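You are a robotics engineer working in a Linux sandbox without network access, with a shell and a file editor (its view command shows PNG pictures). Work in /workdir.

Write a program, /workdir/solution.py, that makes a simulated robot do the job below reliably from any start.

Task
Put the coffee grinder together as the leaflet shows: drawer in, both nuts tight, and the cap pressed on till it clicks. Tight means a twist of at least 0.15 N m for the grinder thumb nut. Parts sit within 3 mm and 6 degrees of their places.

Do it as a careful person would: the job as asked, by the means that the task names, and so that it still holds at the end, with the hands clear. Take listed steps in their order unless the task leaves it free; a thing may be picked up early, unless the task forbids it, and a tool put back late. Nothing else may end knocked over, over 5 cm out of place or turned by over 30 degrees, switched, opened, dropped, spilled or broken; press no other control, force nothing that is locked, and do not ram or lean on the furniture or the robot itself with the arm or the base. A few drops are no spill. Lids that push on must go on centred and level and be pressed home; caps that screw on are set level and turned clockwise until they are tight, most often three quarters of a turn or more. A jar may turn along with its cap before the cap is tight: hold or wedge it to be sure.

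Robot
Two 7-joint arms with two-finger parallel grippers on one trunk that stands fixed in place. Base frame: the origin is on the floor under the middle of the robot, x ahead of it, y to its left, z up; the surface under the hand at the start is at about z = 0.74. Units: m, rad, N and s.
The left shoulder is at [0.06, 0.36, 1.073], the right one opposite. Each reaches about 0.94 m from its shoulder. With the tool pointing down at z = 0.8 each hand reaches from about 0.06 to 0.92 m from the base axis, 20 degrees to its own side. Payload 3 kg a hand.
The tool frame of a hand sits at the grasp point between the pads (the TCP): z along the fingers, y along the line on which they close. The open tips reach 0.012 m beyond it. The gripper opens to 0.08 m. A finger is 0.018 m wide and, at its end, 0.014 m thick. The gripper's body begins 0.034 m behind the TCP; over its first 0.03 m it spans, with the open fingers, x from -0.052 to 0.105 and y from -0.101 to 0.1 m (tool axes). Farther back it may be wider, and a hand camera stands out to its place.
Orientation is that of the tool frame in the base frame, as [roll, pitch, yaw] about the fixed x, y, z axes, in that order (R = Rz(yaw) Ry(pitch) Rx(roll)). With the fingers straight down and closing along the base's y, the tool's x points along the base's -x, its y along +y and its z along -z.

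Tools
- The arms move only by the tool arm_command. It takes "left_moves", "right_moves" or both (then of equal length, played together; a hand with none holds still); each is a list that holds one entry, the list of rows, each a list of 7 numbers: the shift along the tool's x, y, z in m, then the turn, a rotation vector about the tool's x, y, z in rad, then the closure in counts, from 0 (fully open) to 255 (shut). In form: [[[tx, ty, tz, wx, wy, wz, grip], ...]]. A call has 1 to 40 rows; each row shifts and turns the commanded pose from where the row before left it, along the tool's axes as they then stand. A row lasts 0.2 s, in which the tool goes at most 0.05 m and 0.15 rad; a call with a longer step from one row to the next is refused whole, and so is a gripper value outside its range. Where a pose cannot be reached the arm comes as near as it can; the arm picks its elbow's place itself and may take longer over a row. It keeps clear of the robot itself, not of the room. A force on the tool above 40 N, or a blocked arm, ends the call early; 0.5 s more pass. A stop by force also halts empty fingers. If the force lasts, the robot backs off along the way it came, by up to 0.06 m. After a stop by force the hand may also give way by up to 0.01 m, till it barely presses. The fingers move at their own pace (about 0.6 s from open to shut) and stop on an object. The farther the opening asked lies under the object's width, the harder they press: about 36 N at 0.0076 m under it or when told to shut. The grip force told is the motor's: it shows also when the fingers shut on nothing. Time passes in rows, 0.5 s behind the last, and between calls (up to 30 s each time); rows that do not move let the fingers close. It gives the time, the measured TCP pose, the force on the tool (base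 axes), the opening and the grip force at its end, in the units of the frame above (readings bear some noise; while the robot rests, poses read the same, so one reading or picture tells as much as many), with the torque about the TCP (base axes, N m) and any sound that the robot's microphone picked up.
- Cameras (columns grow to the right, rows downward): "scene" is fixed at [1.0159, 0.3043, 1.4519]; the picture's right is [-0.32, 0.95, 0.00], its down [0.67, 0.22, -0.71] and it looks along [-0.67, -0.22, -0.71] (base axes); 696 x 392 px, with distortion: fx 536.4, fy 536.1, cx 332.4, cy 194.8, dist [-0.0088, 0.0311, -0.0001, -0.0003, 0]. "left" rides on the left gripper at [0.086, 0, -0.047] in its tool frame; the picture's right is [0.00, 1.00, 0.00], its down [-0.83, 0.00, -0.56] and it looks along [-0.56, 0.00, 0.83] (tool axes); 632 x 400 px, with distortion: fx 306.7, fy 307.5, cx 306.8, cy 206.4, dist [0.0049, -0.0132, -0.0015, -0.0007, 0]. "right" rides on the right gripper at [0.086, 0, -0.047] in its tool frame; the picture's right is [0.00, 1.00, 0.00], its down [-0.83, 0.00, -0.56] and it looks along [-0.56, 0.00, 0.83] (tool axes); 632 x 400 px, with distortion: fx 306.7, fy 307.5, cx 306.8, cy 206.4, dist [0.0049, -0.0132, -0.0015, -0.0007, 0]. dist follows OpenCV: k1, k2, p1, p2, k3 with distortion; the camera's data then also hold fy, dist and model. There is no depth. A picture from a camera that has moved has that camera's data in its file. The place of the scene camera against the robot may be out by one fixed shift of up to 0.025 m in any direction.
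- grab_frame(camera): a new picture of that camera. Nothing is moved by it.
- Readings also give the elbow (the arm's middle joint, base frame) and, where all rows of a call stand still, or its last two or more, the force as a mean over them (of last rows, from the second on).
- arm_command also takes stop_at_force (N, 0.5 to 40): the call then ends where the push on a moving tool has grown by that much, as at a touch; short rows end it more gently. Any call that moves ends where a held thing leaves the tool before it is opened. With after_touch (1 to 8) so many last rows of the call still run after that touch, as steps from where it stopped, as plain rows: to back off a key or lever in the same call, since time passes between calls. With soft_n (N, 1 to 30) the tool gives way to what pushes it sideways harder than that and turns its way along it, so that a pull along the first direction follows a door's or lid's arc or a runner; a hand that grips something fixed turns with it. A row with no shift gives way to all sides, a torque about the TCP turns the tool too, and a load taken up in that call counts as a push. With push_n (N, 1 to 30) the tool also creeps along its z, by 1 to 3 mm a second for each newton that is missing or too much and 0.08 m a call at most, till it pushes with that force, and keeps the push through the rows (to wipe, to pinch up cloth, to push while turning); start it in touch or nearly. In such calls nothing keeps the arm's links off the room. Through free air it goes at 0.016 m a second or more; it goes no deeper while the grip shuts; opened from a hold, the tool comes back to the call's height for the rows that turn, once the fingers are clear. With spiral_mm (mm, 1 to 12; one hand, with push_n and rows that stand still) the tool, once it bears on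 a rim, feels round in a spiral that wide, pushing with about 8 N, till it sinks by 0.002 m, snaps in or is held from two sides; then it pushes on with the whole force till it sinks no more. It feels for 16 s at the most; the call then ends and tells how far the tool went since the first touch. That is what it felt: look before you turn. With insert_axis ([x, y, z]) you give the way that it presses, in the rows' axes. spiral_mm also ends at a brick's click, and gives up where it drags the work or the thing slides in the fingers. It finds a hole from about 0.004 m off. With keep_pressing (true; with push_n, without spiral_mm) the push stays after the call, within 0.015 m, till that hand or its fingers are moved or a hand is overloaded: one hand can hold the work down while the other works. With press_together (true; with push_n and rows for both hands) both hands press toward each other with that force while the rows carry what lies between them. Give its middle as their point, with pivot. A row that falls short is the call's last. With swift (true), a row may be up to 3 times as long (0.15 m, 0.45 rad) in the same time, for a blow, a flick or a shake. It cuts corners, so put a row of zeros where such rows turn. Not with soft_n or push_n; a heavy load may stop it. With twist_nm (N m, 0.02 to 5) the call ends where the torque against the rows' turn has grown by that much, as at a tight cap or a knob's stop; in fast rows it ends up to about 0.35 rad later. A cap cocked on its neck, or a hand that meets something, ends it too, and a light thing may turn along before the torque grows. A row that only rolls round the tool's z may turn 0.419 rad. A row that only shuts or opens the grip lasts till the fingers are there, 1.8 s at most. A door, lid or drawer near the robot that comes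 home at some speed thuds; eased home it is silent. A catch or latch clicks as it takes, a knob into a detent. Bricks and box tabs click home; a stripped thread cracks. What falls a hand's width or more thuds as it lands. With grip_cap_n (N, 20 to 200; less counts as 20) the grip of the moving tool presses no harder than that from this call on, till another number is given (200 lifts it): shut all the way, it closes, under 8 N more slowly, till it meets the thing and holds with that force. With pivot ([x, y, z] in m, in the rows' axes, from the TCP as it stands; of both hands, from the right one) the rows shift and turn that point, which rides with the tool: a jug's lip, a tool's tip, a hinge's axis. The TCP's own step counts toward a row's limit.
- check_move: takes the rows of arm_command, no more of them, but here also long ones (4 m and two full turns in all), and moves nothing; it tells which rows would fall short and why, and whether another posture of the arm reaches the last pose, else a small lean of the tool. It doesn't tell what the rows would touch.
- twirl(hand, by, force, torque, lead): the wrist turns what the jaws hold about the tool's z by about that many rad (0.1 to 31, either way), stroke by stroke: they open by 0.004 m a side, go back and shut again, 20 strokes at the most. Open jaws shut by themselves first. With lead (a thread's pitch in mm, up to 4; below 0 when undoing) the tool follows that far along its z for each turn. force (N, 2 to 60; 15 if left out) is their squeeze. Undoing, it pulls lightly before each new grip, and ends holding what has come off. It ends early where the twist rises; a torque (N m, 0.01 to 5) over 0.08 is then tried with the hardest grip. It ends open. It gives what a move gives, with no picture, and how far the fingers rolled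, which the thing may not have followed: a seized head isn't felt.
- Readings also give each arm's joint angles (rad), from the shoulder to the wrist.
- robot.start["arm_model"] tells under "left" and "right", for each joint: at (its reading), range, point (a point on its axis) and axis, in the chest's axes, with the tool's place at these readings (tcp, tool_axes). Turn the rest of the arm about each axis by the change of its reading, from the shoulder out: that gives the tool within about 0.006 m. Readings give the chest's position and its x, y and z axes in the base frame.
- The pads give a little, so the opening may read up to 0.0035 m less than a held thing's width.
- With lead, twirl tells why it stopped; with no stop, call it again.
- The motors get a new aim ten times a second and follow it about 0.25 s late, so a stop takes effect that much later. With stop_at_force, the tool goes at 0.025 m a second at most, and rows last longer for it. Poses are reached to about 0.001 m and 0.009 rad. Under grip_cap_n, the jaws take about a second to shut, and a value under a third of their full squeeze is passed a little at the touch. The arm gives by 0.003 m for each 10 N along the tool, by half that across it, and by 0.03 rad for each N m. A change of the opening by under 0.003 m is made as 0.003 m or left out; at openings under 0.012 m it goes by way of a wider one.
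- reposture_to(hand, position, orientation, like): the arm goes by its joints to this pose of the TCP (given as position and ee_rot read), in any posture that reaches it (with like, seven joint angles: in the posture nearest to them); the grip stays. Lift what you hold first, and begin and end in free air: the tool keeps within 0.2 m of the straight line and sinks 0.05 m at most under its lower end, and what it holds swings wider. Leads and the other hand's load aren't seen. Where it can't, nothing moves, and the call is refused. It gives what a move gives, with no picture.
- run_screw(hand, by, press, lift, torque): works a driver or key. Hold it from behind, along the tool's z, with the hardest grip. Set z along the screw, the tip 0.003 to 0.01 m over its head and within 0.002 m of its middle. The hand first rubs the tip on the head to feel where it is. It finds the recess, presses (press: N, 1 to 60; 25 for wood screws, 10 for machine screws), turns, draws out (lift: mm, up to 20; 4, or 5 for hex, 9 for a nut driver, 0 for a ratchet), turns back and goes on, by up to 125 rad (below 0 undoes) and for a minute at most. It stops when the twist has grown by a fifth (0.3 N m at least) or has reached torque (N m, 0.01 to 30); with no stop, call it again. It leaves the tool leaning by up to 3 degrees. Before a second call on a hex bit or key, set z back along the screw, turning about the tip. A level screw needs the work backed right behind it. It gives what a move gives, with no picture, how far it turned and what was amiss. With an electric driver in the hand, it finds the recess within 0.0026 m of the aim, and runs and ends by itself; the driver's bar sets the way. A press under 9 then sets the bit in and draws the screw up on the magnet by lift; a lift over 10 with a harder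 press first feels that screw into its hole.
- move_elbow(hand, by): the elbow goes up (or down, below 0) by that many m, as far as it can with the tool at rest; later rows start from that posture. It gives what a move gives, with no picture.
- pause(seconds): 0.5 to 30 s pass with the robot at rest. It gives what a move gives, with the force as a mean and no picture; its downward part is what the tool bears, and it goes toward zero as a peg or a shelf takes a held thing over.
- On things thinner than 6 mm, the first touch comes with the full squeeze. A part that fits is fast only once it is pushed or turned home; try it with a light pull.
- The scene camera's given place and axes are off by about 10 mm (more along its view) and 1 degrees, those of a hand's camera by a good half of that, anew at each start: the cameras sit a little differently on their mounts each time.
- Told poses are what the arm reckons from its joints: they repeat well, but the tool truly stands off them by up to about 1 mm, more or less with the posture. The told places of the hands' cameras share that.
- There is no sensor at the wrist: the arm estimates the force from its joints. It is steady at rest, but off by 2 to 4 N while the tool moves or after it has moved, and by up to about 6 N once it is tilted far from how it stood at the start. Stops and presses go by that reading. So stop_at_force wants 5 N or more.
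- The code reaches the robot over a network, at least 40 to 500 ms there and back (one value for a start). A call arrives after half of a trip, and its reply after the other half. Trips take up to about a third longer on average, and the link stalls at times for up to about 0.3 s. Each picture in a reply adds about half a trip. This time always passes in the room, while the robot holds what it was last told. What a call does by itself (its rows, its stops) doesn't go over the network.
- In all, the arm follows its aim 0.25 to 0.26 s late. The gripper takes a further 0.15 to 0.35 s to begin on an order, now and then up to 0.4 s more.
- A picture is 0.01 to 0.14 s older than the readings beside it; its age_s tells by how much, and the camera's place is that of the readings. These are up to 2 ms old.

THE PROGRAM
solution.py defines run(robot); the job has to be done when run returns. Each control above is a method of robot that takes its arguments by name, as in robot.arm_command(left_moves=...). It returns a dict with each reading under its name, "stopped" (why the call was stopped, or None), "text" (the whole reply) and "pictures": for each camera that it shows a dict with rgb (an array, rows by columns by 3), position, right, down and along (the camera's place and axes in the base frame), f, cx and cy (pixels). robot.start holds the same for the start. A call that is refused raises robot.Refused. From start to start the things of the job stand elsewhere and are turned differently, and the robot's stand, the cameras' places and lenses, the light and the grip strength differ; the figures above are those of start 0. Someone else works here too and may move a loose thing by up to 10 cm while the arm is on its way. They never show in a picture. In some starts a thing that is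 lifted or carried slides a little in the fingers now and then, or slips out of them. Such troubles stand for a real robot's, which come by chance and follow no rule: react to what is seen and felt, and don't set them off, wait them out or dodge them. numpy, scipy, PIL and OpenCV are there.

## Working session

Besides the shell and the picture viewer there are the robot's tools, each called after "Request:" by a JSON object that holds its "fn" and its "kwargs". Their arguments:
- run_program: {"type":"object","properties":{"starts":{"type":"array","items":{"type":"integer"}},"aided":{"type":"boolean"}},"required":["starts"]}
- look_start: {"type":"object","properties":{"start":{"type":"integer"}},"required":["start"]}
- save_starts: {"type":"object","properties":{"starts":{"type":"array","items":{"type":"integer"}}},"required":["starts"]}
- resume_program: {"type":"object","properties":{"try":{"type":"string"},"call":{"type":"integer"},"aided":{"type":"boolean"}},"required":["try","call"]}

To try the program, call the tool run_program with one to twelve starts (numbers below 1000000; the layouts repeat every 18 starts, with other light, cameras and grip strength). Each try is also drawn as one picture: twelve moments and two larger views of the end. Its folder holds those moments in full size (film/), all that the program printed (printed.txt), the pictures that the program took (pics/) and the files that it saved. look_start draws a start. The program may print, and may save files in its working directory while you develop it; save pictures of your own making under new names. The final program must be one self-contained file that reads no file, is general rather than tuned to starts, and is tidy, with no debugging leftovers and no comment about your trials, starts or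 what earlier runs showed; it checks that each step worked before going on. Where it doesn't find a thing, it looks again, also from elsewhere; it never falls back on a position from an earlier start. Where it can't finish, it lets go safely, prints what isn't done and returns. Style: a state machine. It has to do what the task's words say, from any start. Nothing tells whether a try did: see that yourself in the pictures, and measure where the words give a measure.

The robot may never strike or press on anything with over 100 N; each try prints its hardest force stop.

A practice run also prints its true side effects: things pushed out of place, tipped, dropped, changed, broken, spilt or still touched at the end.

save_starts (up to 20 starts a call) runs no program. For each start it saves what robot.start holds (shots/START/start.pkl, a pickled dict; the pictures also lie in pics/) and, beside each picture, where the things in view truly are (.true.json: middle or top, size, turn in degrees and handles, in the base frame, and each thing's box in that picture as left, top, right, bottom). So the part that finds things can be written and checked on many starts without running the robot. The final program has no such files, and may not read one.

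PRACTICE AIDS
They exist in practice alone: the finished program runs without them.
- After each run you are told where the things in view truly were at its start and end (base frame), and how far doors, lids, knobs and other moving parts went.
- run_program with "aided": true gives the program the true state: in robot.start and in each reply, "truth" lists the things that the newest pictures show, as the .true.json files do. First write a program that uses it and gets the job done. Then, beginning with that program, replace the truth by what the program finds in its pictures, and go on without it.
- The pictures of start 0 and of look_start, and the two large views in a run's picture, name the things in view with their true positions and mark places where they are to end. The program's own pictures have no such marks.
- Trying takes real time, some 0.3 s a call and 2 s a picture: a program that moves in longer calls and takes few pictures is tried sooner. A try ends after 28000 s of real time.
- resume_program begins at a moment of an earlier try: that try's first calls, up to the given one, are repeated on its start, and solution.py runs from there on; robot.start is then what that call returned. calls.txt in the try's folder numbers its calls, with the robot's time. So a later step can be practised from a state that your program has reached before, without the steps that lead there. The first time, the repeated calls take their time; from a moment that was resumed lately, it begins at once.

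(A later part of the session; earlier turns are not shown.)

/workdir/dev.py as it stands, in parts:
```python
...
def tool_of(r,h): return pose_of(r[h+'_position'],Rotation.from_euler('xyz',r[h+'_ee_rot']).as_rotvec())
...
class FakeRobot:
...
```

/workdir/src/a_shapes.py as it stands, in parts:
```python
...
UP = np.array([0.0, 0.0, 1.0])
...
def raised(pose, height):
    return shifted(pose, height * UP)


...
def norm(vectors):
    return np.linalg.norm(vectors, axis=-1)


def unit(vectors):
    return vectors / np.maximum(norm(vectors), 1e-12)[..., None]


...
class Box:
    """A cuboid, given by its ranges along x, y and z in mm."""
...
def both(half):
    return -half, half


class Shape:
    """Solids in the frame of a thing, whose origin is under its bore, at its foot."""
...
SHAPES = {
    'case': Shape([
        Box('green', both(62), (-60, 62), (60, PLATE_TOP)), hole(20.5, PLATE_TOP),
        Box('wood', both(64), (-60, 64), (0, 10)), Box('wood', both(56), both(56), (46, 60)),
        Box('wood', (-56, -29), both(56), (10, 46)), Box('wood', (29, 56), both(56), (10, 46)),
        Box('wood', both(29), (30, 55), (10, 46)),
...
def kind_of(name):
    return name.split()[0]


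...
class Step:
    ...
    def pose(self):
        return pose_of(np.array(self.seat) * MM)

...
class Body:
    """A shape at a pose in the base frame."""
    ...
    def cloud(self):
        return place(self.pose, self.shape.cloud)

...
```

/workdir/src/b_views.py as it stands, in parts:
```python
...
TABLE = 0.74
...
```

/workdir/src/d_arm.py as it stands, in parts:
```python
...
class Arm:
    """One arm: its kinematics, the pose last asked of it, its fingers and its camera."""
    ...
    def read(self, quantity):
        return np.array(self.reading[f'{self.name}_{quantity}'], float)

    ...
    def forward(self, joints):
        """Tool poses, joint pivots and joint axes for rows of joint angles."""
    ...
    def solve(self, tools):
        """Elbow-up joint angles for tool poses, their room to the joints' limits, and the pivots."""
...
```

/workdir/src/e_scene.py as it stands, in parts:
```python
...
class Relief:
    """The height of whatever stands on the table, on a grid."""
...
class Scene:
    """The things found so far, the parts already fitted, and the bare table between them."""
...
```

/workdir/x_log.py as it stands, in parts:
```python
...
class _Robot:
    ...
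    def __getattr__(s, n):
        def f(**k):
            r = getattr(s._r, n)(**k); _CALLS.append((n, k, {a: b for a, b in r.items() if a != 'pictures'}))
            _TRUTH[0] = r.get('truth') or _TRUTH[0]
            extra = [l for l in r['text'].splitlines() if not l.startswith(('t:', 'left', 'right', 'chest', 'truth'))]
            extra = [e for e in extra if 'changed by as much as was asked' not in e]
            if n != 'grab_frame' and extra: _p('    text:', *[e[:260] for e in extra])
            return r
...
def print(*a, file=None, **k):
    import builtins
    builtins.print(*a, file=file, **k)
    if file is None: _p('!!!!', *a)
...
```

View /workdir/runs/017_start50/film.png

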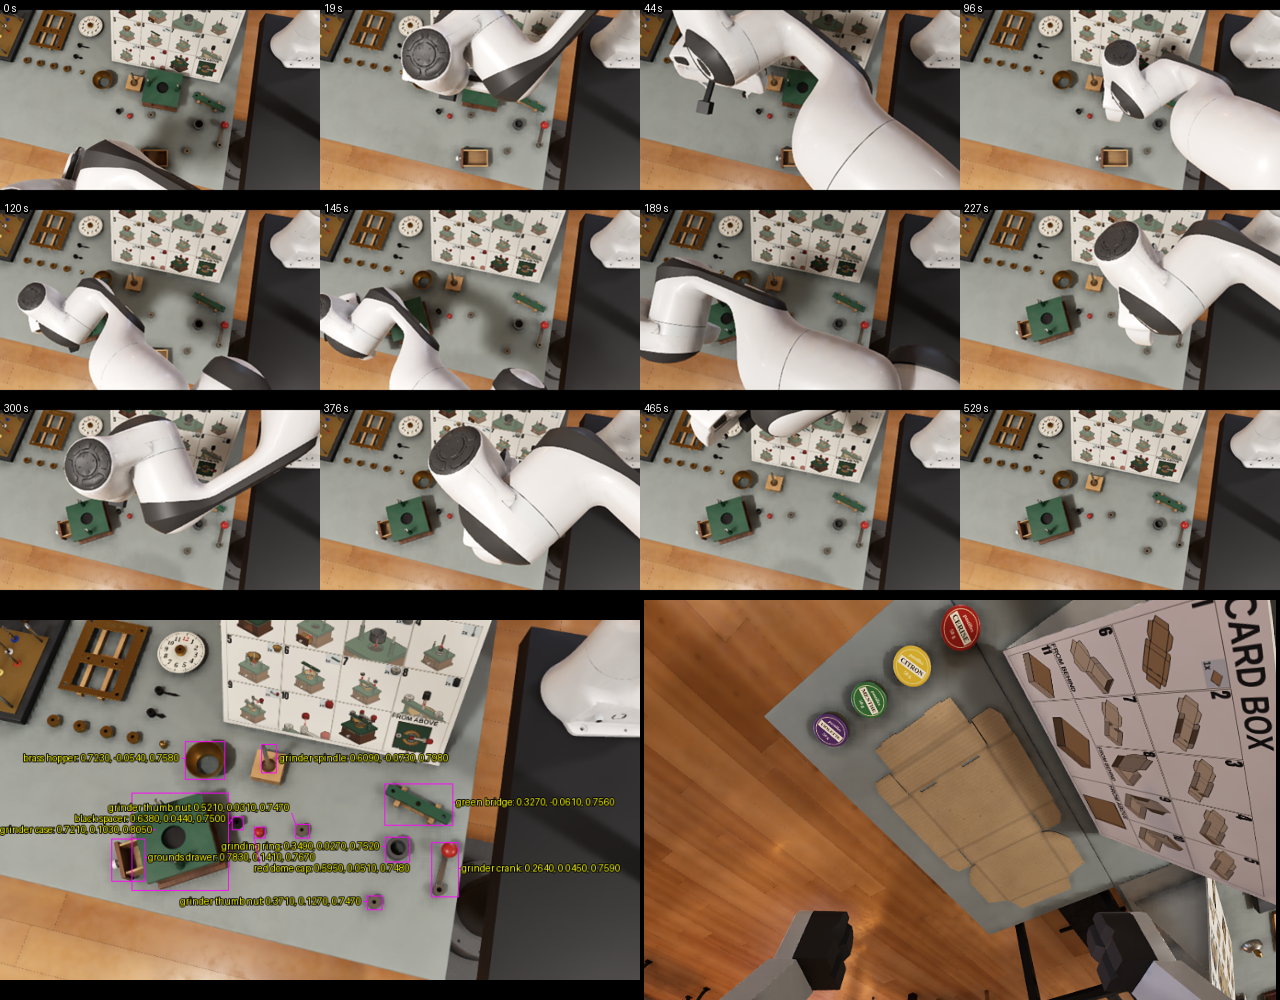

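```bash
cd /workdir && ./lg 017_start50 162 | cut -c1-190 | head; ./lg 017_start51 | grep -v "feel short\| miss \|stroke \|fit case\|== check\|== choose" | cut -c1-190
```

```text
162 !!!! drawer: the arm did not get to where it was sent
162 == recover t 515.0 real 1423
163 feel short 41.7 [-0.6 -1. 1.4] gap 79.5 z 318.1
163 == survey t 516.4 real 1427
164 !!!! drawer: the arm did not get to where it was sent
164 == give_up t 521.2 real 1436
164 !!!! Not done: drawer, ring, spindle, hopper, bridge, nut 1, nut 2, spacer, crank, cap
165 feel short 0.9 [0.7 1.5 0.9] gap 79.5 z 316.1
165 == finish t 524.2 real 1443
166 END real 1454
0 == survey t 0 real 0
26 stay inf
26 == pick case t 54.6 real 273
26 plan left tilt 0 drop 0 cost 0.1 [506. 32. 740 0 0 63.5]
34 == set_down case t 94.3 real 347
37 held case 0.72 [-0.6 0.5 -0.3 -0.2 0.3 0.1] | [0.4 0.7 -1.1] tilt 1 dyaw 0.4
42 == pick drawer t 112.5 real 418
42 plan left tilt 0 drop 0 cost 1.4 
44 fit drawer 0.84 [648.8 100.7 740.3 0 0 72.2] | [0.1 -0.1 -0.1] tilt 0 dyaw -0.2
47 fit drawer 0.79 [649. 100.5 740.3 0 0 72.1] | [-0.1 0.2 -0.1] tilt 0 dyaw -0.1
50 == slide_in drawer t 123.7 real 447
52 held drawer 0.83 [-0.2 -0.2 0.1 -0.1 0 0.1] | [0.6 0.8 -0.5] tilt 0 dyaw -0.0
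55 held drawer 0.89 [0 -0.2 0.1 -0.2 0 0.] | [-0.5 0.2 -0.6] tilt 0 dyaw 0.5
59 == push_drawer drawer t 138.2 real 496
59 push [4.4 2.4 0.1 inf 3.6]
66 fit drawer 0.65 [554.7 8.4 750.1 0 0 63.5] | [-0.3 0.5 0.1] tilt 0 dyaw 0.5
66 CHECK drawer False [-0.2 0 0 0 0 0.]
66 == pick ring t 150.0 real 524
66 plan left tilt 0 drop 0 cost 0.9 
68 fit ring 0.80 [339.9 123.4 740.2 0 0 20.6] | [0.1 0.6 -0.2] tilt 0
71 fit ring 0.77 [339.8 123.4 740.2 0 0 29.8] | [0.2 0.6 -0.2] tilt 0
74 == insert ring t 160.7 real 552
76 held ring 0.83 [0 -0.1 -0.1 0 0.4 0.] | [-0.2 0.4 -0.3] tilt 0
78 held ring 0.71 [0 0 0 0 0.2 0.] | [0 0.8 -0.] tilt 0
80 entered 66.03929952653698
84 fit ring 0.76 [505.6 32.8 799.9 0.9 -0.1 63.8] | [0.3 1.4 0.1] tilt 0
84 CHECK ring False [-0.1 -0.5 -0.6 0.7 -0.5 0.3]
84 == pick spindle t 174.3 real 599
84 plan left tilt 15 drop 0 cost 0.3 
86 fit spindle 0.85 [703.8 -90 746.1 0 0 -7.8] | [0.2 1. -0.1] tilt 0
89 fit spindle 0.78 [703.5 -90.2 746.1 0 0 -1.4] | [0.5 1.2 -0.1] tilt 0
92 == insert spindle t 184.3 real 625
94 held spindle 0.74 [0.8 0 -0.1 0 -0.2 0.] | [0.4 2.1 0.5] tilt 0
94 fit ring 0.92 [505.6 32.6 800.4 0.1 0 63.5] | [0.4 1.3 -0.4] tilt 0
96 held spindle 0.67 [-0.3 0.1 0 0 0.2 -0.] | [-0.5 2. 0.2] tilt 0
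96 fit ring 0.78 [505.7 32.4 800.3 0.1 0.1 63.6] | [0.3 1.6 -0.4] tilt 0
98 entered 78.35354521288673
102 fit spindle 0.83 [505.1 32.9 799.5 0.1 -0.1 63.6] | [-0.1 1.2 0.5] tilt 0
102 CHECK spindle False [0.1 0 -0.8 0 -0.1 0.]
102 == pick hopper t 198.4 real 673
102 plan left tilt 42 drop 8 cost 4.1 
104 fit hopper 0.75 [760.5 83.8 740 0 0 -7.3] | [6.5 -1.9 0.] tilt 0
106 !!!! hopper: the fingers met something on the way to the hopper
106 == recover hopper t 206.4 real 693
107 == survey hopper t 209.2 real 700
130 == pick hopper t 256.7 real 849
130 plan right tilt 42 drop 8 cost 4.7 
131 text: the right forearm leant on something, up to 18 N stops so far: 1 stopped in row 14 (right hand): the arm was blocked (forearm on something outside); the commanded pose is now the m
131 !!!! hopper: the move was stopped: stopped in row 14 (right hand): the arm was blocked (forearm on something outside); the commanded pose is now the measured one
131 == recover hopper t 290.2 real 907
132 text: the right forearm leant on something, up to 14 N stops so far: 1
132 == survey hopper t 293.0 real 915
133 text: stops so far: 1
135 text: stops so far: 1
137 text: stops so far: 1
139 text: stops so far: 1
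141 text: stops so far: 1
142 text: stops so far: 1
144 text: stops so far: 1
146 text: stops so far: 1
148 text: stops so far: 1
150 text: stops so far: 1
152 text: stops so far: 1
154 text: stops so far: 1
155 == pick hopper t 346.2 real 1068
155 plan left tilt 42 drop 8 cost 4.1 
156 text: stops so far: 1
157 fit hopper 0.73 [830.2 55.4 740.1 0 0 4.7] | [0.8 0.6 -0.1] tilt 0
158 text: stops so far: 1
159 text: stops so far: 1
160 fit hopper 0.78 [830.1 55.3 740.3 0 0 13.7] | [0.9 0.7 -0.3] tilt 0
161 text: stops so far: 1
163 text: stops so far: 1
163 == insert hopper t 388.4 real 1146
164 text: stops so far: 1
165 held hopper 0.94 [0.1 -0.1 0.4 0 -0.5 -0.] | [0.7 1.5 -1.] tilt 0
165 fit ring 0.92 [505. 32.6 800 0 0 63.5] | [1. 1.4 0.] tilt 0
166 text: stops so far: 1
167 held hopper 0.84 [0 0 0.1 0 0 -0.] | [0.5 1.5 -0.6] tilt 0
167 fit ring 0.67 [505. 32.5 799.9 -0.1 -0.2 63.6] | [1. 1.4 0.1] tilt 0
168 text: stops so far: 1
169 text: stops so far: 1
169 entered 80.48837621223048
170 text: stops so far: 1
171 text: stops so far: 1
172 text: stops so far: 1
173 fit hopper 0.90 [504.9 33. 812.7 -0.2 1.6 63.7] | [0.7 0.7 -0.7] tilt 0
173 CHECK hopper False [0.5 0.1 0.6 0.6 1.4 0.]
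173 == pick bridge t 403.5 real 1199
173 plan left tilt 18 drop 8 cost 2.6 
174 text: stops so far: 1
175 fit bridge 0.87 [410.3 -60.9 752.4 0 0 4.7] | [0.7 0.9 -0.4] tilt 0 dyaw -179.7
176 text: stops so far: 1
177 text: stops so far: 1
178 fit bridge 0.88 [410.3 -60.8 752.4 0 0 4.7] | [0.7 0.8 -0.4] tilt 0 dyaw -179.7
179 text: stops so far: 1
180 text: stops so far: 1
182 text: stops so far: 1
182 == insert bridge t 414.1 real 1228
183 text: stops so far: 1
184 held bridge 0.84 [-0.3 0.2 0.1 0 0.1 0.] | [0 0.6 -0.] tilt 0 dyaw 0.2
184 fit spindle 0.00 [504.8 32.6 800 0 0 63.6] | [0.2 1.4 -0.] tilt 0
185 text: stops so far: 1
186 held bridge 0.85 [0 0 0 0 0 -0.] | [-0.5 0.3 -0.6] tilt 0 dyaw -0.2
187 text: stops so far: 1
188 text: stops so far: 1
188 entered 157.90707644437663
189 text: stops so far: 1
190 held bridge 0.82 [0 -0.1 0 0 0.1 -0.] | [-0.3 0.5 -0.8] tilt 0 dyaw 0.3
191 text: stops so far: 1
192 text: stops so far: 1
192 entered 124.38358396001969
193 text: stops so far: 1
194 text: stops so far: 1
195 text: stops so far: 1
196 fit bridge 0.91 [505.4 33. 852.1 0.1 0.2 63.7] | [0.6 1. -0.1] tilt 0 dyaw -179.7
196 CHECK bridge False [0.6 0 0.1 0.2 0.1 0.1]
196 == pick nut 1 t 431.7 real 1315
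196 plan right tilt 0 drop 0 cost 1.2 
197 text: stops so far: 1
198 text: stops so far: 1
199 fit nut 1 0.82 [348.2 206.4 740.1 0 0 -10.4] | [-0.2 -0.4 -0.1] tilt 0
200 text: stops so far: 1
201 text: stops so far: 1
202 fit nut 1 0.81 [348.2 206.5 740.4 0 0 -11.6] | [-0.2 -0.5 -0.4] tilt 0
203 text: stops so far: 1
205 text: stops so far: 1
205 == insert nut 1 t 452.4 real 1368
206 text: stops so far: 1
207 held nut 1 0.88 [0.1 0.1 0 0 0 0.] | [0.3 -0.1 -0.6] tilt 0
208 text: stops so far: 1
209 held nut 1 0.83 [0 0 0 0 0 -0.] | [-0.7 -0.1 0.] tilt 0
210 text: stops so far: 1
211 text: stops so far: 1
211 entered 126.5005427666015
212 text: stops so far: 1
212 == run_down nut 1 t 462.6 real 1424
213 text: stops so far: 1
214 text: stops so far: 1
215 text: stops so far: 1
216 text: stops so far: 1
217 text: stops so far: 1
218 text: stops so far: 1
219 text: stops so far: 1
220 text: stops so far: 1
221 text: stops so far: 1
222 text: stops so far: 1
223 text: stops so far: 1
224 text: stops so far: 1
225 text: stops so far: 1
226 text: stops so far: 1
227 text: stops so far: 1
228 text: stops so far: 1
229 text: stops so far: 1
230 text: stops so far: 1
231 text: stops so far: 1
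232 text: stops so far: 1
233 text: stops so far: 1
234 text: stops so far: 1
235 text: stops so far: 1
236 text: stops so far: 1
236 == tighten nut 1 t 532.3 real 1771
237 text: stops so far: 1
238 text: stops so far: 1
239 text: stops so far: 1
240 twist 0.12 -0.2 [483.2 -11. 875.5] [-0.8 -0.8 0.8] 35.2
241 text: stops so far: 1
242 twist -0.03 -0.2 [483.3 -11.3 875.5] [-1.2 -0.1 0.3] 34.8
243 text: stops so far: 1
244 twist 0.37 -0.3 [483.5 -11.1 875.5] [-0.1 1.8 -0.6] 34.9
245 text: stops so far: 1
246 twist 0.15 -0.3 [483.5 -11.2 875.4] [-0.5 1.2 1.7] 35.3
247 text: stops so far: 1
248 twist 0.09 -0.2 [483.7 -11.4 875.3] [-0.2 -1.4 -0.5] 35.2
249 text: stops so far: 1
250 twist 0.12 -0.2 [483.9 -11.4 875.3] [-3. -0.9 -0.2] 34.7
251 text: stops so far: 1
252 twist 0.21 -0.2 [483.7 -11.7 875.2] [-0.1 -1.7 0.4] 34.7
253 text: stops so far: 1
254 twist 0.11 0.2 [483.2 -11.3 875.2] [-0.5 -3.1 -1.2] 35.2
255 text: stops so far: 1
256 text: stops so far: 1
257 text: stops so far: 1
258 twist 0.16 0.2 [483. -11. 875.9] [-2.7 -0.8 -1.] 35.3
259 text: stops so far: 1
260 twist 0.17 0.1 [483.1 -11.2 875.8] [-2.5 -0.8 0.4] 34.8
261 text: stops so far: 1
262 text: stops so far: 1
263 fit nut 1 0.80 [482.9 -11.8 860.3 -0.1 0.4 63.4] | [0 0.7 -0.3] tilt 0
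263 CHECK nut 1 True [0 -0.1 0.3 0.2 0.4 0.]
263 == pick nut 2 t 555.7 real 1907
263 plan right tilt 0 drop 0 cost 1.6 
264 text: stops so far: 1
265 fit nut 2 0.83 [379.9 26.4 740.1 0 0 -15.9] | [0.1 -0.4 -0.1] tilt 0
266 text: stops so far: 1
267 text: stops so far: 1
268 fit nut 2 0.81 [379.9 26.5 740.4 0 0 -22.8] | [0.1 -0.5 -0.4] tilt 0
269 text: stops so far: 1
271 text: stops so far: 1
271 == insert nut 2 t 565.3 real 1939
272 text: stops so far: 1
273 held nut 2 0.84 [0.3 0 0 0 0.1 0.] | [0 0.5 -0.7] tilt 0
274 text: stops so far: 1
275 held nut 2 0.81 [0 0 0 0 0 0.] | [-0.4 -0.2 0.] tilt 0
276 text: stops so far: 1
277 text: stops so far: 1
277 entered 126.2652291630465
278 text: stops so far: 1
278 == run_down nut 2 t 575.8 real 1991
279 text: stops so far: 1
280 text: stops so far: 1
281 text: stops so far: 1
282 text: stops so far: 1
283 text: stops so far: 1
284 text: stops so far: 1
285 text: stops so far: 1
286 text: stops so far: 1
287 text: stops so far: 1
288 text: stops so far: 1
289 text: stops so far: 1
290 text: stops so far: 1
291 text: stops so far: 1
292 text: stops so far: 1
293 text: stops so far: 1
294 text: stops so far: 1
295 text: stops so far: 1
296 text: stops so far: 1
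297 text: stops so far: 1
298 text: stops so far: 1
299 text: stops so far: 1
300 text: stops so far: 1
301 text: stops so far: 1
302 text: stops so far: 1
302 == tighten nut 2 t 645.5 real 2353
303 text: stops so far: 1
304 text: stops so far: 1
305 text: stops so far: 1
306 twist -0.03 -0.1 [527.9 78.2 875.9] [-1.5 -0.3 0.4] 34.7
307 text: stops so far: 1
308 twist 0.05 -0.1 [527.9 78.2 875.9] [0.4 1.4 0.5] 34.7
309 text: stops so far: 1
310 twist 0.19 0.1 [527.9 78.1 875.9] [-1. -0.9 2.] 34.9
311 text: stops so far: 1
312 twist 0.28 0.1 [527.8 78. 875.9] [-0.4 -0.4 1.2] 35.3
313 text: stops so far: 1
314 twist 0.21 0.1 [527.9 77.9 875.9] [0 -1.1 -0.6] 35.3
315 text: stops so far: 1
316 twist 0.03 -0.0 [528.3 77.5 875.9] [0.1 -1. -0.3] 35.0
317 text: stops so far: 1
318 twist 0.41 0.0 [527.8 77.6 875.9] [-1.4 -1.7 0.4] 35.6
319 text: stops so far: 1
320 twist -0.04 0.0 [528.4 77.2 875.9] [-0.5 0.1 1.3] 35.4
321 text: stops so far: 1
322 text: stops so far: 1
323 text: stops so far: 1
324 twist 0.34 -0.0 [527.6 77.8 875.4] [-0.6 -0.1 0.8] 34.5
325 text: stops so far: 1
326 text: stops so far: 1
327 fit nut 2 0.77 [527.9 78.2 860.3 0.1 -0.5 63.5] | [0.1 -0.2 -0.3] tilt 0
327 CHECK nut 2 True [0 -0.1 0.1 -0.2 -0.5 0.]
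327 == pick spacer t 669.2 real 2519
327 plan right tilt 15 drop 0 cost 1.5 
328 text: stops so far: 1
329 fit spacer 0.90 [299.7 -13.5 740 0 0 25.9] | [-0.7 -0.5 -0.] tilt 0
330 text: stops so far: 1
331 text: stops so far: 1
332 fit spacer 0.91 [299.5 -13.4 740.2 0 0 25.3] | [-0.5 -0.6 -0.2] tilt 0
333 text: stops so far: 1
335 text: stops so far: 1
335 == insert spacer t 680.6 real 2558
336 text: stops so far: 1
337 held spacer 0.99 [0 0 0 0 0.1 -0.] | [-0.2 -0.8 -0.] tilt 0
337 fit spindle 0.90 [505.5 34. 800.2 -0.3 0.1 63.5] | [-0.4 -0.3 -0.2] tilt 0
338 text: stops so far: 1
339 held spacer 0.94 [0 -0.1 0 0 0.1 -0.] | [0.2 -0.4 -0.3] tilt 0
340 text: stops so far: 1
341 text: stops so far: 1
341 entered 158.2046331097493
342 text: stops so far: 1
343 text: stops so far: 1
344 text: stops so far: 1
345 fit spacer 0.73 [505.1 34.1 861.6 0.1 0.5 63.7] | [-0.2 0.8 -1.6] tilt 0
345 CHECK spacer False [0.4 0.2 1.4 0.4 0.4 0.1]
345 == pick crank t 694.3 real 2632
345 plan right tilt 36 drop 0 cost 1.9 
346 text: stops so far: 1
347 fit crank 0.79 [453.9 145.4 741. 0 0 -118.6] | [-0.1 0.1 -1.] tilt 0 dyaw 0.6
348 text: stops so far: 1
349 text: stops so far: 1
350 fit crank 0.80 [453.6 145.5 741.1 0 0 -118.4] | [0 0.1 -1.1] tilt 0 dyaw 0.4
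351 text: stops so far: 1
353 text: stops so far: 1
353 == insert crank t 704.4 real 2667
354 text: stops so far: 1
355 held crank 0.74 [0.1 -0.2 -0.1 0.1 0 -0.] | [-1.1 0.7 -1.] tilt 0 dyaw -0.3
355 fit spindle 0.75 [506.2 33.5 800.2 -0.1 0.2 63.4] | [-1.3 0.3 -0.2] tilt 0
356 text: stops so far: 1
357 held crank 0.73 [0 0 0 0 0 -0.] | [-1.5 0.1 -1.4] tilt 0 dyaw -0.4
358 text: stops so far: 1
359 text: stops so far: 1
359 entered 158.37778371494147
360 text: stops so far: 1
361 text: stops so far: 1
362 text: stops so far: 1
363 fit crank 0.59 [506.9 34.5 881.1 -2.9 4. 63.8] | [-0.7 0.9 -1.1] tilt 5 dyaw 0.2
363 CHECK crank False [-0.3 0.1 1. -0.4 0.3 0.4]
363 == pick cap t 721.3 real 2756
363 plan right tilt 0 drop 0 cost 1.2 
364 text: stops so far: 1
365 fit cap 0.94 [707. -2.4 740 0 0 16.2] | [-0.1 0.4 -0.] tilt 0
366 text: stops so far: 1
367 text: stops so far: 1
368 fit cap 0.73 [707.5 -1.4 740.1 0 0 17.5] | [-0.5 -0.6 -0.1] tilt 0
369 text: stops so far: 1
370 text: stops so far: 1
372 text: stops so far: 1
372 == insert cap t 733.1 real 2797
373 text: stops so far: 1
374 held cap 0.51 [-0.1 0 0 0 0 0.] | [0.2 -0.7 -0.1] tilt 0
374 fit crank 0.73 [505.8 35.5 880.2 -2.8 4.1 63.2] | [-0.1 0.1 -0.1] tilt 5 dyaw 0.8
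375 text: stops so far: 1
376 held cap 0.52 [0 0 0 0 0 0.] | [-0.5 -0.1 -0.3] tilt 0
376 fit crank 0.82 [506.1 35.9 880.2 -3. 4.2 63.2] | [-0.4 -0.3 0.] tilt 5 dyaw 0.8
377 text: stops so far: 1
378 text: stops so far: 1
378 entered 161.69913431861426
379 text: the right tool went since the first touch: [-0.0037, -0.0031, -0.0001] stops so far: 1 stopped in row 2 (right hand): it sank and bears again, or is held from two sides; the comman
379 grope 157.7012899372716
380 text: heard: snap stops so far: 1
380 pressed True snap
381 text: stops so far: 1
382 text: stops so far: 1
383 text: stops so far: 1
384 fit cap 0.89 [504.5 35.3 897.8 0 0.6 62.5] | [0.4 1.6 -0.8] tilt 3
384 CHECK cap True [0.3 0 0.7 0.3 0.5 0.]
384 == finish cap t 755.0 real 2968
385 text: stops so far: 1
385 END real 2982
```

View /workdir/runs/017_start51/film.png

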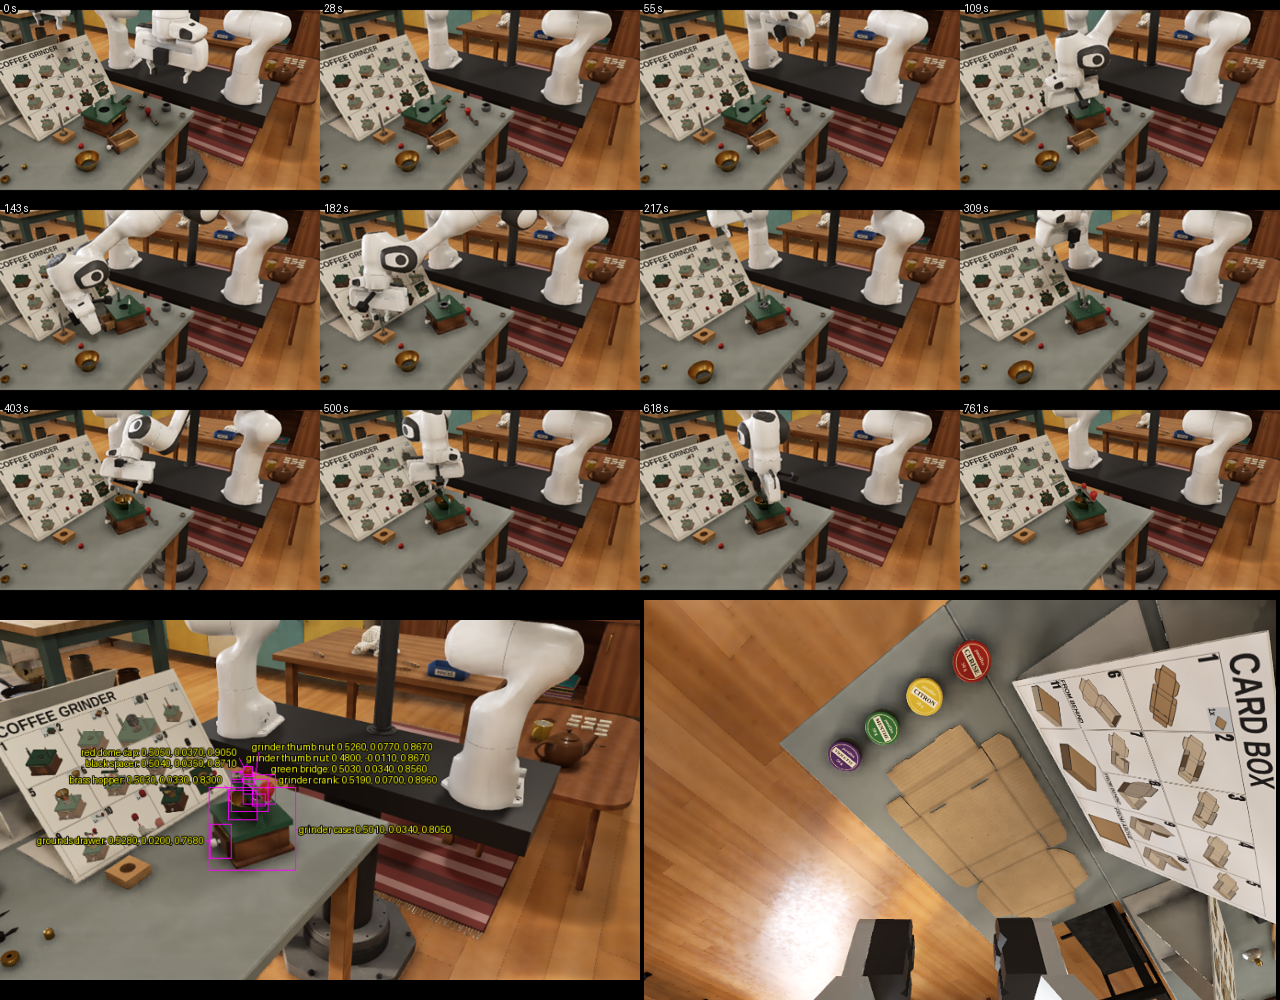

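```bash
cd /workdir && python3 - <<'P'
s=open('x_log.py').read()
s=s.replace("if 'changed by as much as was asked' not in e]","if 'changed by as much as was asked' not in e and not e.startswith('stops so far')]")
open('x_log.py','w').write(s)
s=open('lg').read()
s=s.replace("or ' search ' in l:","or ' search ' in l or l.rstrip().endswith(('text: stops so far: 1','text: stops so far: 2')):")
open('lg','w').write(s)
s=open('dev.py').read()
s+='''
def load_snap(path):
    d=pickle.load(open(path,'rb')); sc=Scene.__new__(Scene); sc.things={n:Body(SHAPES[kind_of(n)],p) for n,p in d['things'].items()}; sc.fitted=d['fitted']
    sc.leaflet=Body(Shape([Box(None,both(210),(-1,0),(0,306))],2*np.pi),d['leaflet']); sc.table=cv2.imdecode(d['table'],-1); sc.ground=Relief((TABLE+cv2.imdecode(d['ground'],-1)/1e4).astype(np.float32))
    R=FakeRobot(0); R.start['arm_model']=d['model']; return sc,[Arm(R,'left'),Arm(R,'right')],d
'''
open('dev.py','w').write(s)
P
ls runs/017_start51/snaps | head -30; cat > t_x.py <<'P'
from dev import *
sc,arms,d=load_snap('runs/017_start51/snaps/130_pick.pkl'); C=pickle.load(open('runs/017_start51/calls.pkl','rb')); arm=arms[1]
print(sc.leaflet.pose, sc.leaflet.cloud.min(0), sc.leaflet.cloud.max(0))
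for i in (127,128,129,130,131):
    n,k,r=C[i]
    if n!='arm_command': continue
    q=np.array(r['right_joint angles']); T=tool_of(r,'right'); print(i+1,'q',q,'elbow',r['right_elbow'],'tcp',T[:3,3],'z',T[:3,2],len(k['right_moves'][0]))
    _,pv,_=arm.forward(q[None]); print('   real pivots',pv[0,3],pv[0,4],pv[0,6])
    j,room,pv=arm.solve(T[None]); print('   mine',j[0],room,pv[0,3],pv[0,4])
p=d['plan']; b=sc.things['hopper']; T=b.pose@p['pick_turn']@p['grasp']; j,room,pv=arm.solve(np.array([T,raised(T,.05)])); print(T[:3,3],T[:3,2],j,room,pv[:,3],pv[:,4])
print(arm.limits.T, arm.pivots)
P
python3 t_x.py
```

```text
026_choose.pkl
026_pick.pkl
034_set_down.pkl
042_choose.pkl
042_pick.pkl
050_slide_in.pkl
059_push_drawer.pkl
065_check.pkl
066_choose.pkl
066_pick.pkl
074_insert.pkl
083_check.pkl
084_choose.pkl
084_pick.pkl
092_insert.pkl
101_check.pkl
102_choose.pkl
102_pick.pkl
106_recover.pkl
130_choose.pkl
130_pick.pkl
131_recover.pkl
155_choose.pkl
155_pick.pkl
163_insert.pkl
172_check.pkl
173_choose.pkl
173_pick.pkl
182_insert.pkl
195_check.pkl
[[ 1.    0.   -0.    0.56]
 [-0.    0.87 -0.5  -0.14]
 [ 0.    0.5   0.87  0.74]
 [ 0.    0.    0.    1.  ]] [ 0.35 -0.3   0.74] [ 0.77 -0.14  1.  ]
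129 q [-0.41  0.73  1.19  1.58 -0.87  1.28 -1.7 ] elbow [0.3039, -0.3831, 1.2882] tcp [ 0.68 -0.06  1.05] z [ 0.15 -0.08 -0.99] 13
   real pivots [ 0.3  -0.38  1.29] [ 0.59 -0.12  1.25] [ 0.66 -0.06  1.15]
   mine [ 0.5   0.38 -0.02  1.64 -0.15  1.04 -2.07] [1.04] [ 0.23 -0.27  1.34] [ 0.57 -0.09  1.25]
131 q [-0.02  1.35  0.88  1.06 -1.55  0.55 -2.29] elbow [0.3808, -0.303, 1.0922] tcp [0.82 0.04 0.84] z [ 0.6   0.23 -0.77] 15
   real pivots [ 0.38 -0.3   1.09] [ 0.68 -0.08  0.97] [0.76 0.02 0.92]
   mine [ 0.55  1.11 -0.1   1.18 -0.11  0.17 -2.87] [0.58] [ 0.34 -0.2   1.14] [ 0.65 -0.05  0.95]
132 q [-0.05  1.25  0.9   1.13 -1.49  0.6  -2.31] elbow [0.3789, -0.3111, 1.1231] tcp [0.82 0.04 0.89] z [ 0.6   0.23 -0.77] 11
   real pivots [ 0.38 -0.31  1.12] [ 0.68 -0.08  1.02] [0.76 0.02 0.97]
   mine [ 0.55  1.01 -0.09  1.24 -0.12  0.22 -2.87] [0.64] [ 0.33 -0.21  1.17] [ 0.65 -0.05  1.  ]
[0.83 0.05 0.78] [ 0.61  0.27 -0.74] [[ 0.54  1.33 -0.08  0.97 -0.06  0.12 -2.96]
 [ 0.54  1.19 -0.07  1.1  -0.07  0.13 -2.97]] [0.37 0.5 ] [[ 0.34 -0.2   1.07]
 [ 0.34 -0.2   1.11]] [[ 0.65 -0.04  0.88]
 [ 0.65 -0.04  0.93]]
[[-2.86 -1.73 -2.86  0.1  -2.86 -0.58 -3.65]
 [ 2.86  1.73  2.86  3.04  2.86  3.12  2.08]] [[ 0.06 -0.36  1.07]
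 [ 0.06 -0.36  1.07]
 [ 0.06 -0.36  1.39]
 [ 0.14 -0.33  1.39]
 [ 0.51 -0.22  1.32]
 [ 0.51 -0.22  1.32]
 [ 0.6  -0.19  1.21]]
```

```bash
cd /workdir && cat > t_x.py <<'P'
from dev import *
D=[]
for run in ('017_start49','017_start50','017_start51','010_start4','012_start0'):
    try: C=pickle.load(open(f'runs/{run}/calls.pkl','rb')); sc,arms,d=load_snap(sorted(glob.glob(f'runs/{run}/snaps/*'))[0])
    except Exception as e: print(run,e); continue
    for i,c in enumerate(C):
        if not c or c[0]!='arm_command': continue
        for arm in arms:
            if arm.name+'_moves' not in c[1]: continue
            q=np.array(c[2][arm.name+'_joint angles']); T=tool_of(c[2],arm.name); _,pv,_=arm.forward(q[None]); S,E,W=pv[0,0],pv[0,3],pv[0,4]
            a=unit(W-S); up=unit(UP-a*a[2]); out=np.cross(up,a)*arm.side; sw=np.degrees(np.arctan2((E-S)@out,(E-S)@up))
            D.append((int(run[-2:].strip('t')),i,arm.side,sw,norm(W-S),*T[:3,3],np.degrees(np.arccos(-T[2,2])),*q))
D=np.array(D); np.save('v/swivel.npy',D)
for side in (1,-1):
    X=D[D[:,2]==side]; print(side,np.percentile(X[:,3],[0,5,25,50,75,95,100]))
    last=None
    for x in X:
        if last is None or norm(x[5:8]-last)>0.12: 
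            if side==-1 or x[0]==50: print('%d %3d sw %4.0f r %.2f'%(x[0],x[1],x[3],x[4]),x[5:8],'tilt %2.0f'%x[8],x[9:])
            last=x[5:8]
P
python3 t_x.py | cut -c1-130 | head -130
```

```text
1 [-171.56  -10.05    0.6     5.3    12.35   23.12  144.38]
50   1 sw   -0 r 0.50 [0.6  0.31 1.08] tilt  0 [ 0.09 -0.01 -0.    2.06  0.    1.09  0.08]
50   2 sw   15 r 0.45 [0.35 0.62 1.2 ] tilt  0 [-0.31 -0.57 -0.32  2.26 -0.17  1.43  0.04]
50  12 sw   -3 r 0.42 [0.42 0.13 1.05] tilt 15 [ 0.45 -0.25  0.19  2.38 -0.18  1.17 -0.86]
50  14 sw   12 r 0.66 [ 0.42 -0.18  1.05] tilt 20 [ 0.78  0.59  0.37  1.28 -0.35  1.63 -0.41]
50  16 sw    6 r 0.63 [0.66 0.07 1.05] tilt 15 [ 0.33  0.48  0.23  1.45 -0.34  1.38 -0.92]
50  22 sw    4 r 0.59 [ 0.43 -0.14  1.05] tilt 15 [0.68 0.31 0.21 1.71 0.17 1.26 1.  ]
50  24 sw   -1 r 0.45 [0.39 0.08 1.05] tilt 20 [ 0.5  -0.15  0.11  2.25  0.22  1.33  0.52]
50  26 sw    2 r 0.49 [ 0.5  -0.02  0.86] tilt  0 [ 0.64  0.4   0.07  2.12 -0.04  0.63  0.77]
50  34 sw    5 r 0.65 [0.76 0.13 0.9 ] tilt  0 [ 0.23  0.76  0.13  1.38 -0.1   1.   -0.63]
50  42 sw    7 r 0.39 [0.49 0.17 0.82] tilt  0 [-0.07  0.3   0.43  2.49 -0.34  0.4  -2.27]
50  50 sw   14 r 0.61 [0.69 0.09 0.93] tilt  0 [ 0.06  0.62  0.42  1.6  -0.29  0.99 -2.02]
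50  52 sw   17 r 0.71 [0.83 0.17 0.81] tilt  0 [ 0.09  1.21  0.32  0.84 -0.34  1.13 -2.24]
50  62 sw    0 r 0.64 [0.71 0.09 1.07] tilt 14 [ 0.45  0.48  0.01  1.41 -0.27  1.24 -1.55]
50  69 sw  -14 r 0.64 [0.75 0.15 0.98] tilt 14 [ 0.53  0.67 -0.41  1.4   0.54  1.17  1.38]
50  72 sw    1 r 0.43 [0.42 0.1  1.05] tilt 15 [ 0.76 -0.2  -0.07  2.32 -0.23  1.19 -0.77]
50  74 sw    2 r 0.68 [ 0.42 -0.21  1.05] tilt 20 [ 1.03  0.66  0.04  1.13 -0.19  1.66 -0.49]
50  76 sw   -3 r 0.65 [0.66 0.04 1.05] tilt 15 [ 0.63  0.53 -0.11  1.36 -0.18  1.39 -1.  ]
50  82 sw   -3 r 0.61 [ 0.43 -0.16  1.05] tilt 15 [ 1.    0.38 -0.14  1.6   0.29  1.31  0.95]
50  84 sw    1 r 0.47 [0.4  0.06 1.05] tilt 20 [ 0.85 -0.1  -0.2   2.2   0.19  1.32  0.59]
50  86 sw   38 r 0.46 [0.35 0.62 1.2 ] tilt  0 [ 0.21 -0.74 -0.68  2.24 -0.43  1.53  0.3 ]
50 105 sw    8 r 0.42 [0.43 0.15 1.05] tilt 15 [ 1.11 -0.27 -0.48  2.37 -0.35  1.21 -0.76]
50 107 sw  -10 r 0.65 [ 0.43 -0.17  1.05] tilt 20 [ 1.25  0.54 -0.33  1.36 -0.04  1.55 -0.62]
50 109 sw  -14 r 0.64 [0.67 0.09 1.05] tilt 15 [ 0.86  0.52 -0.49  1.45 -0.    1.33 -1.16]
50 115 sw  -10 r 0.59 [ 0.44 -0.12  1.05] tilt 15 [ 1.29  0.34 -0.53  1.71  0.39  1.32  0.82]
50 117 sw    7 r 0.45 [0.41 0.1  1.05] tilt 20 [ 1.26 -0.18 -0.67  2.25  0.09  1.32  0.58]
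50 122 sw  -17 r 0.65 [ 0.39 -0.19  1.05] tilt 20 [ 1.46  0.58 -0.53  1.35  0.09  1.57 -0.62]
50 124 sw  -18 r 0.61 [0.63 0.06 1.05] tilt 15 [ 1.1   0.48 -0.69  1.56  0.07  1.31 -1.14]
50 130 sw  -17 r 0.58 [ 0.4  -0.14  1.05] tilt 15 [ 1.61  0.38 -0.82  1.74  0.5   1.33  0.82]
50 132 sw   16 r 0.44 [0.37 0.08 1.05] tilt 20 [ 1.59 -0.32 -0.89  2.32 -0.01  1.29  0.76]
50 134 sw   66 r 0.47 [0.35 0.62 1.2 ] tilt  0 [ 0.61 -1.03 -0.83  2.2  -0.7   1.74  0.56]
50 153 sw   33 r 0.45 [0.44 0.12 1.05] tilt 15 [ 2.   -0.56 -1.21  2.25 -0.69  1.41 -0.44]
50 155 sw  -31 r 0.68 [ 0.44 -0.2   1.05] tilt 20 [ 1.49  0.79 -0.77  1.12  0.28  1.68 -0.76]
50 157 sw  -31 r 0.66 [0.68 0.06 1.05] tilt 15 [ 1.09  0.72 -0.85  1.31  0.28  1.41 -1.27]
50 163 sw  -26 r 0.36 [0.45 0.23 1.01] tilt 15 [ 2.59  0.52 -2.18  2.58  0.2   0.91 -1.6 ]
50 165 sw   -5 r 0.55 [0.5  0.69 1.16] tilt  1 [ 1.37  0.08 -2.05  1.88  0.08  1.29 -0.35]
-1 [-34.89 -16.7   19.45  36.07  56.4   62.66  63.93]
49   0 sw   -3 r 0.38 [ 0.45 -0.27  1.08] tilt  0 [ 0.14 -0.46  0.09  2.52  0.04  1.09  0.2 ]
49   5 sw    2 r 0.51 [ 0.5  -0.    1.05] tilt 15 [0.28 0.08 0.34 2.03 0.27 1.07 1.36]
49   9 sw   14 r 0.61 [ 0.69 -0.08  1.05] tilt 10 [-0.01  0.46  0.55  1.58 -0.44  1.09 -1.94]
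49  11 sw   -2 r 0.45 [ 0.35 -0.62  1.2 ] tilt  0 [-0.78 -0.54  0.04  2.27  0.02  1.41 -0.15]
50   0 sw   -1 r 0.44 [ 0.53 -0.28  1.08] tilt  0 [ 0.1  -0.23  0.08  2.3   0.02  1.07  0.16]
50   3 sw   -4 r 0.37 [ 0.36 -0.24  1.05] tilt 20 [ 0.18 -0.45  0.13  2.54  0.15  1.39  0.23]
50   5 sw    2 r 0.51 [ 0.5  -0.    1.05] tilt 15 [0.26 0.09 0.36 2.03 0.27 1.07 1.36]
50   9 sw   15 r 0.61 [ 0.69 -0.08  1.05] tilt 10 [-0.02  0.47  0.57  1.58 -0.45  1.1  -1.94]
50  11 sw   -3 r 0.45 [ 0.35 -0.62  1.2 ] tilt  0 [-0.81 -0.54  0.06  2.27  0.03  1.41 -0.16]
50  87 sw  -18 r 0.37 [ 0.37 -0.26  1.05] tilt 20 [-0.34 -0.55  0.54  2.54  0.3   1.45 -0.  ]
50  89 sw    4 r 0.50 [ 0.5  -0.03  1.05] tilt 15 [-0.38  0.07  0.97  2.07  0.23  1.07  1.35]
50  93 sw   40 r 0.61 [ 0.7  -0.11  1.05] tilt 10 [-0.49  0.73  1.2   1.59 -0.87  1.26 -1.76]
50  96 sw   29 r 0.39 [ 0.38 -0.22  1.05] tilt 20 [-1.87  0.59  2.3   2.48 -0.24  1.4   0.67]
50  98 sw  -11 r 0.54 [0.51 0.02 1.05] tilt 15 [-1.67 -0.23  2.24  1.93  0.48  1.15  1.23]
50 102 sw  -21 r 0.63 [ 0.71 -0.06  1.05] tilt 10 [-2.15 -0.58  2.46  1.47  0.24  1.1  -2.3 ]
50 104 sw   61 r 0.47 [ 0.35 -0.62  1.2 ] tilt  0 [-2.6   0.98  2.32  2.21 -0.66  1.69  0.51]
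50 135 sw   35 r 0.35 [ 0.34 -0.25  1.05] tilt 20 [-1.96  0.76  2.37  2.6  -0.3   1.45  0.72]
50 137 sw   -1 r 0.49 [ 0.47 -0.01  1.05] tilt 15 [-1.64 -0.02  2.27  2.11  0.32  1.06  1.33]
50 141 sw  -16 r 0.59 [ 0.67 -0.09  1.05] tilt 10 [-2.07 -0.41  2.43  1.71  0.15  1.   -2.28]
50 144 sw   23 r 0.39 [ 0.39 -0.25  1.05] tilt 20 [-2.09  0.53  2.43  2.49 -0.2   1.4   0.53]
50 146 sw   -6 r 0.53 [ 0.52 -0.02  1.05] tilt 15 [-1.84 -0.15  2.38  1.98  0.41  1.13  1.22]
50 150 sw  -21 r 0.62 [ 0.72 -0.09  1.05] tilt 10 [-2.18 -0.56  2.44  1.51  0.23  1.08 -2.35]
50 152 sw   61 r 0.47 [ 0.35 -0.62  1.2 ] tilt  0 [-2.58  0.98  2.31  2.21 -0.67  1.69  0.52]
51   0 sw    0 r 0.53 [ 0.6  -0.19  1.11] tilt  0 [ 0.22  0.01  0.08  1.94 -0.    1.19  0.3 ]
51   3 sw   -2 r 0.37 [ 0.36 -0.24  1.05] tilt 20 [ 0.24 -0.45  0.07  2.54  0.13  1.39  0.25]
51   5 sw    1 r 0.51 [ 0.5  -0.    1.05] tilt 15 [0.32 0.08 0.3  2.03 0.27 1.07 1.36]
51   9 sw   13 r 0.61 [ 0.69 -0.08  1.05] tilt 10 [ 0.03  0.45  0.51  1.58 -0.41  1.09 -1.96]
51  11 sw    0 r 0.45 [ 0.35 -0.62  1.2 ] tilt  0 [-0.73 -0.54 -0.    2.27  0.    1.41 -0.13]
51 122 sw  -20 r 0.36 [ 0.34 -0.22  1.05] tilt 20 [-0.22 -0.58  0.54  2.57  0.35  1.45  0.09]
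51 124 sw    5 r 0.51 [0.48 0.01 1.05] tilt 15 [-0.25  0.1   0.93  2.06  0.21  1.03  1.44]
51 128 sw   40 r 0.61 [ 0.68 -0.06  1.05] tilt 10 [-0.41  0.73  1.19  1.58 -0.87  1.28 -1.7 ]
51 130 sw   49 r 0.69 [0.82 0.04 0.84] tilt 40 [-0.02  1.35  0.88  1.06 -1.55  0.55 -2.29]
51 132 sw  -35 r 0.37 [ 0.37 -0.27  1.05] tilt 20 [-0.69 -0.71  0.84  2.53  0.48  1.53 -0.2 ]
51 134 sw  -35 r 0.51 [ 0.5  -0.03  1.05] tilt 15 [-1.18 -0.56  1.56  2.02  0.84  1.35  0.93]
51 138 sw  -22 r 0.60 [ 0.7  -0.11  1.05] tilt 10 [-2.06 -0.51  2.33  1.63  0.26  1.04 -2.38]
51 140 sw   62 r 0.46 [ 0.35 -0.62  1.2 ] tilt  0 [-2.58  1.    2.32  2.22 -0.67  1.7   0.53]
51 197 sw   44 r 0.57 [0.35 0.21 0.8 ] tilt  0 [ 0.25  1.    0.96  1.8  -1.03  0.94 -0.19]
51 205 sw   35 r 0.48 [ 0.48 -0.01  0.93] tilt  0 [-0.55  0.64  1.31  2.17 -0.78  0.95 -0.29]
51 263 sw   28 r 0.44 [0.38 0.03 0.81] tilt  0 [-0.1   0.63  0.9   2.32 -0.93  0.61  0.97]
51 271 sw   42 r 0.57 [0.53 0.08 0.93] tilt  0 [-0.19  0.82  1.14  1.79 -0.84  1.11 -0.24]
51 327 sw   35 r 0.40 [ 0.3  -0.01  0.81] tilt 15 [-0.2   0.68  1.13  2.43 -1.05  0.97  0.06]
51 335 sw   39 r 0.56 [0.5  0.03 0.95] tilt 15 [-0.21  0.73  1.19  1.84 -0.89  1.35 -0.46]
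51 345 sw   41 r 0.57 [0.45 0.15 0.81] tilt 36 [ 0.3   0.98  0.92  1.76 -1.5   1.34 -0.76]
51 353 sw   28 r 0.57 [0.51 0.03 0.95] tilt 36 [-0.18  0.65  0.89  1.76  0.07  1.23  1.1 ]
51 363 sw   40 r 0.66 [ 0.71 -0.    0.8 ] tilt  0 [-0.02  1.13  0.78  1.29 -0.82  1.04 -0.48]
51 372 sw   31 r 0.52 [0.51 0.04 0.95] tilt  0 [-0.3   0.6   1.13  1.99 -0.66  0.98 -0.35]
51 384 sw   64 r 0.47 [ 0.35 -0.62  1.2 ] tilt  0 [-2.55  1.02  2.31  2.21 -0.68  1.72  0.55]
4   1 sw    1 r 0.55 [ 0.61 -0.14  1.08] tilt  0 [ 0.29  0.13  0.08  1.88 -0.01  1.13  0.38]
4   3 sw   -1 r 0.37 [ 0.36 -0.24  1.05] tilt 20 [ 0.27 -0.45  0.04  2.54  0.12  1.38  0.26]
4   5 sw    1 r 0.51 [ 0.5  -0.    1.05] tilt 15 [0.35 0.08 0.27 2.04 0.28 1.07 1.35]
4   9 sw   12 r 0.61 [ 0.69 -0.08  1.05] tilt 10 [ 0.05  0.45  0.48  1.58 -0.4   1.09 -1.97]
4  11 sw    2 r 0.45 [ 0.35 -0.62  1.2 ] tilt  0 [-0.67 -0.53 -0.05  2.27 -0.02  1.41 -0.11]
```

```bash
cd /workdir && cat t_n.py; grep -n "drawer" runs/017_start50/log.txt | sed -n 1,14p | cut -c1-170; python3 t_n.py 017_start50 520 44:drawer 47:drawer 37:case
```

```text
from dev import *
N=load_notes(sys.argv[1]); ims=[]
for a in sys.argv[3:]:
    c,name=a.split(':'); n=max([n for n in N if n['call']==int(c) and n['name'].replace(' ','')==name],key=lambda n:n['score'])
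    ims.append(overlay(n['views'][-1],[n['body']],n['others'],sc=8,maxs=int(sys.argv[2]),pad=18))
cv2.imwrite('v/a.png',hcat(ims))
5:26   search drawer 0.46 [511.1 179.5 739.6  -0.    0.  102.8] 
6:26   search drawer 0.30 [431.3 161.3 739.6  -0.   -0.  -77.1] 
7:26   search drawer 0.32 [443.5 163.1 739.9  -0.   -0.  -76. ] 
25:26   search drawer 0.46 [510.9 180.2 740.4  -0.    0.  102.8] 
26:26   search drawer 0.31 [443.4 164.2 740.4  -0.   -0.  -76.4] 
27:26   search drawer 0.39 [520.  186.9 740.3  -0.    0.  103.2] 
52:42 == pick drawer t 123.2 real 468
54:44   fit drawer 0.39 [512.5 181.2 740.4   0.    0.  103.1] | true-mine [-4.   3.  -0.2] tilt 0 dyaw -0.1
55:44   search drawer 0.80 [511.2 184.9 740.    0.    0.  103. ] 
57:47   fit drawer 0.79 [511.  184.8 739.9   0.    0.  103. ] | true-mine [-2.5 -0.7  0.2] tilt 0 dyaw -0.0
59:50 == slide_in drawer t 137.8 real 501
60:52   held drawer 0.81 [-0.3  0.3 -0.2  0.5  0.   0.1] | true-mine [-1.4 -0.6 -0.5] tilt 0 dyaw -0.2
63:55   held drawer 0.81 [ 0.  -0.   0.   0.1  0.   0. ] | true-mine [-0.8 -0.8 -0.4] tilt 1 dyaw 0.4
66:59 == push_drawer drawer t 154.5 real 555
```

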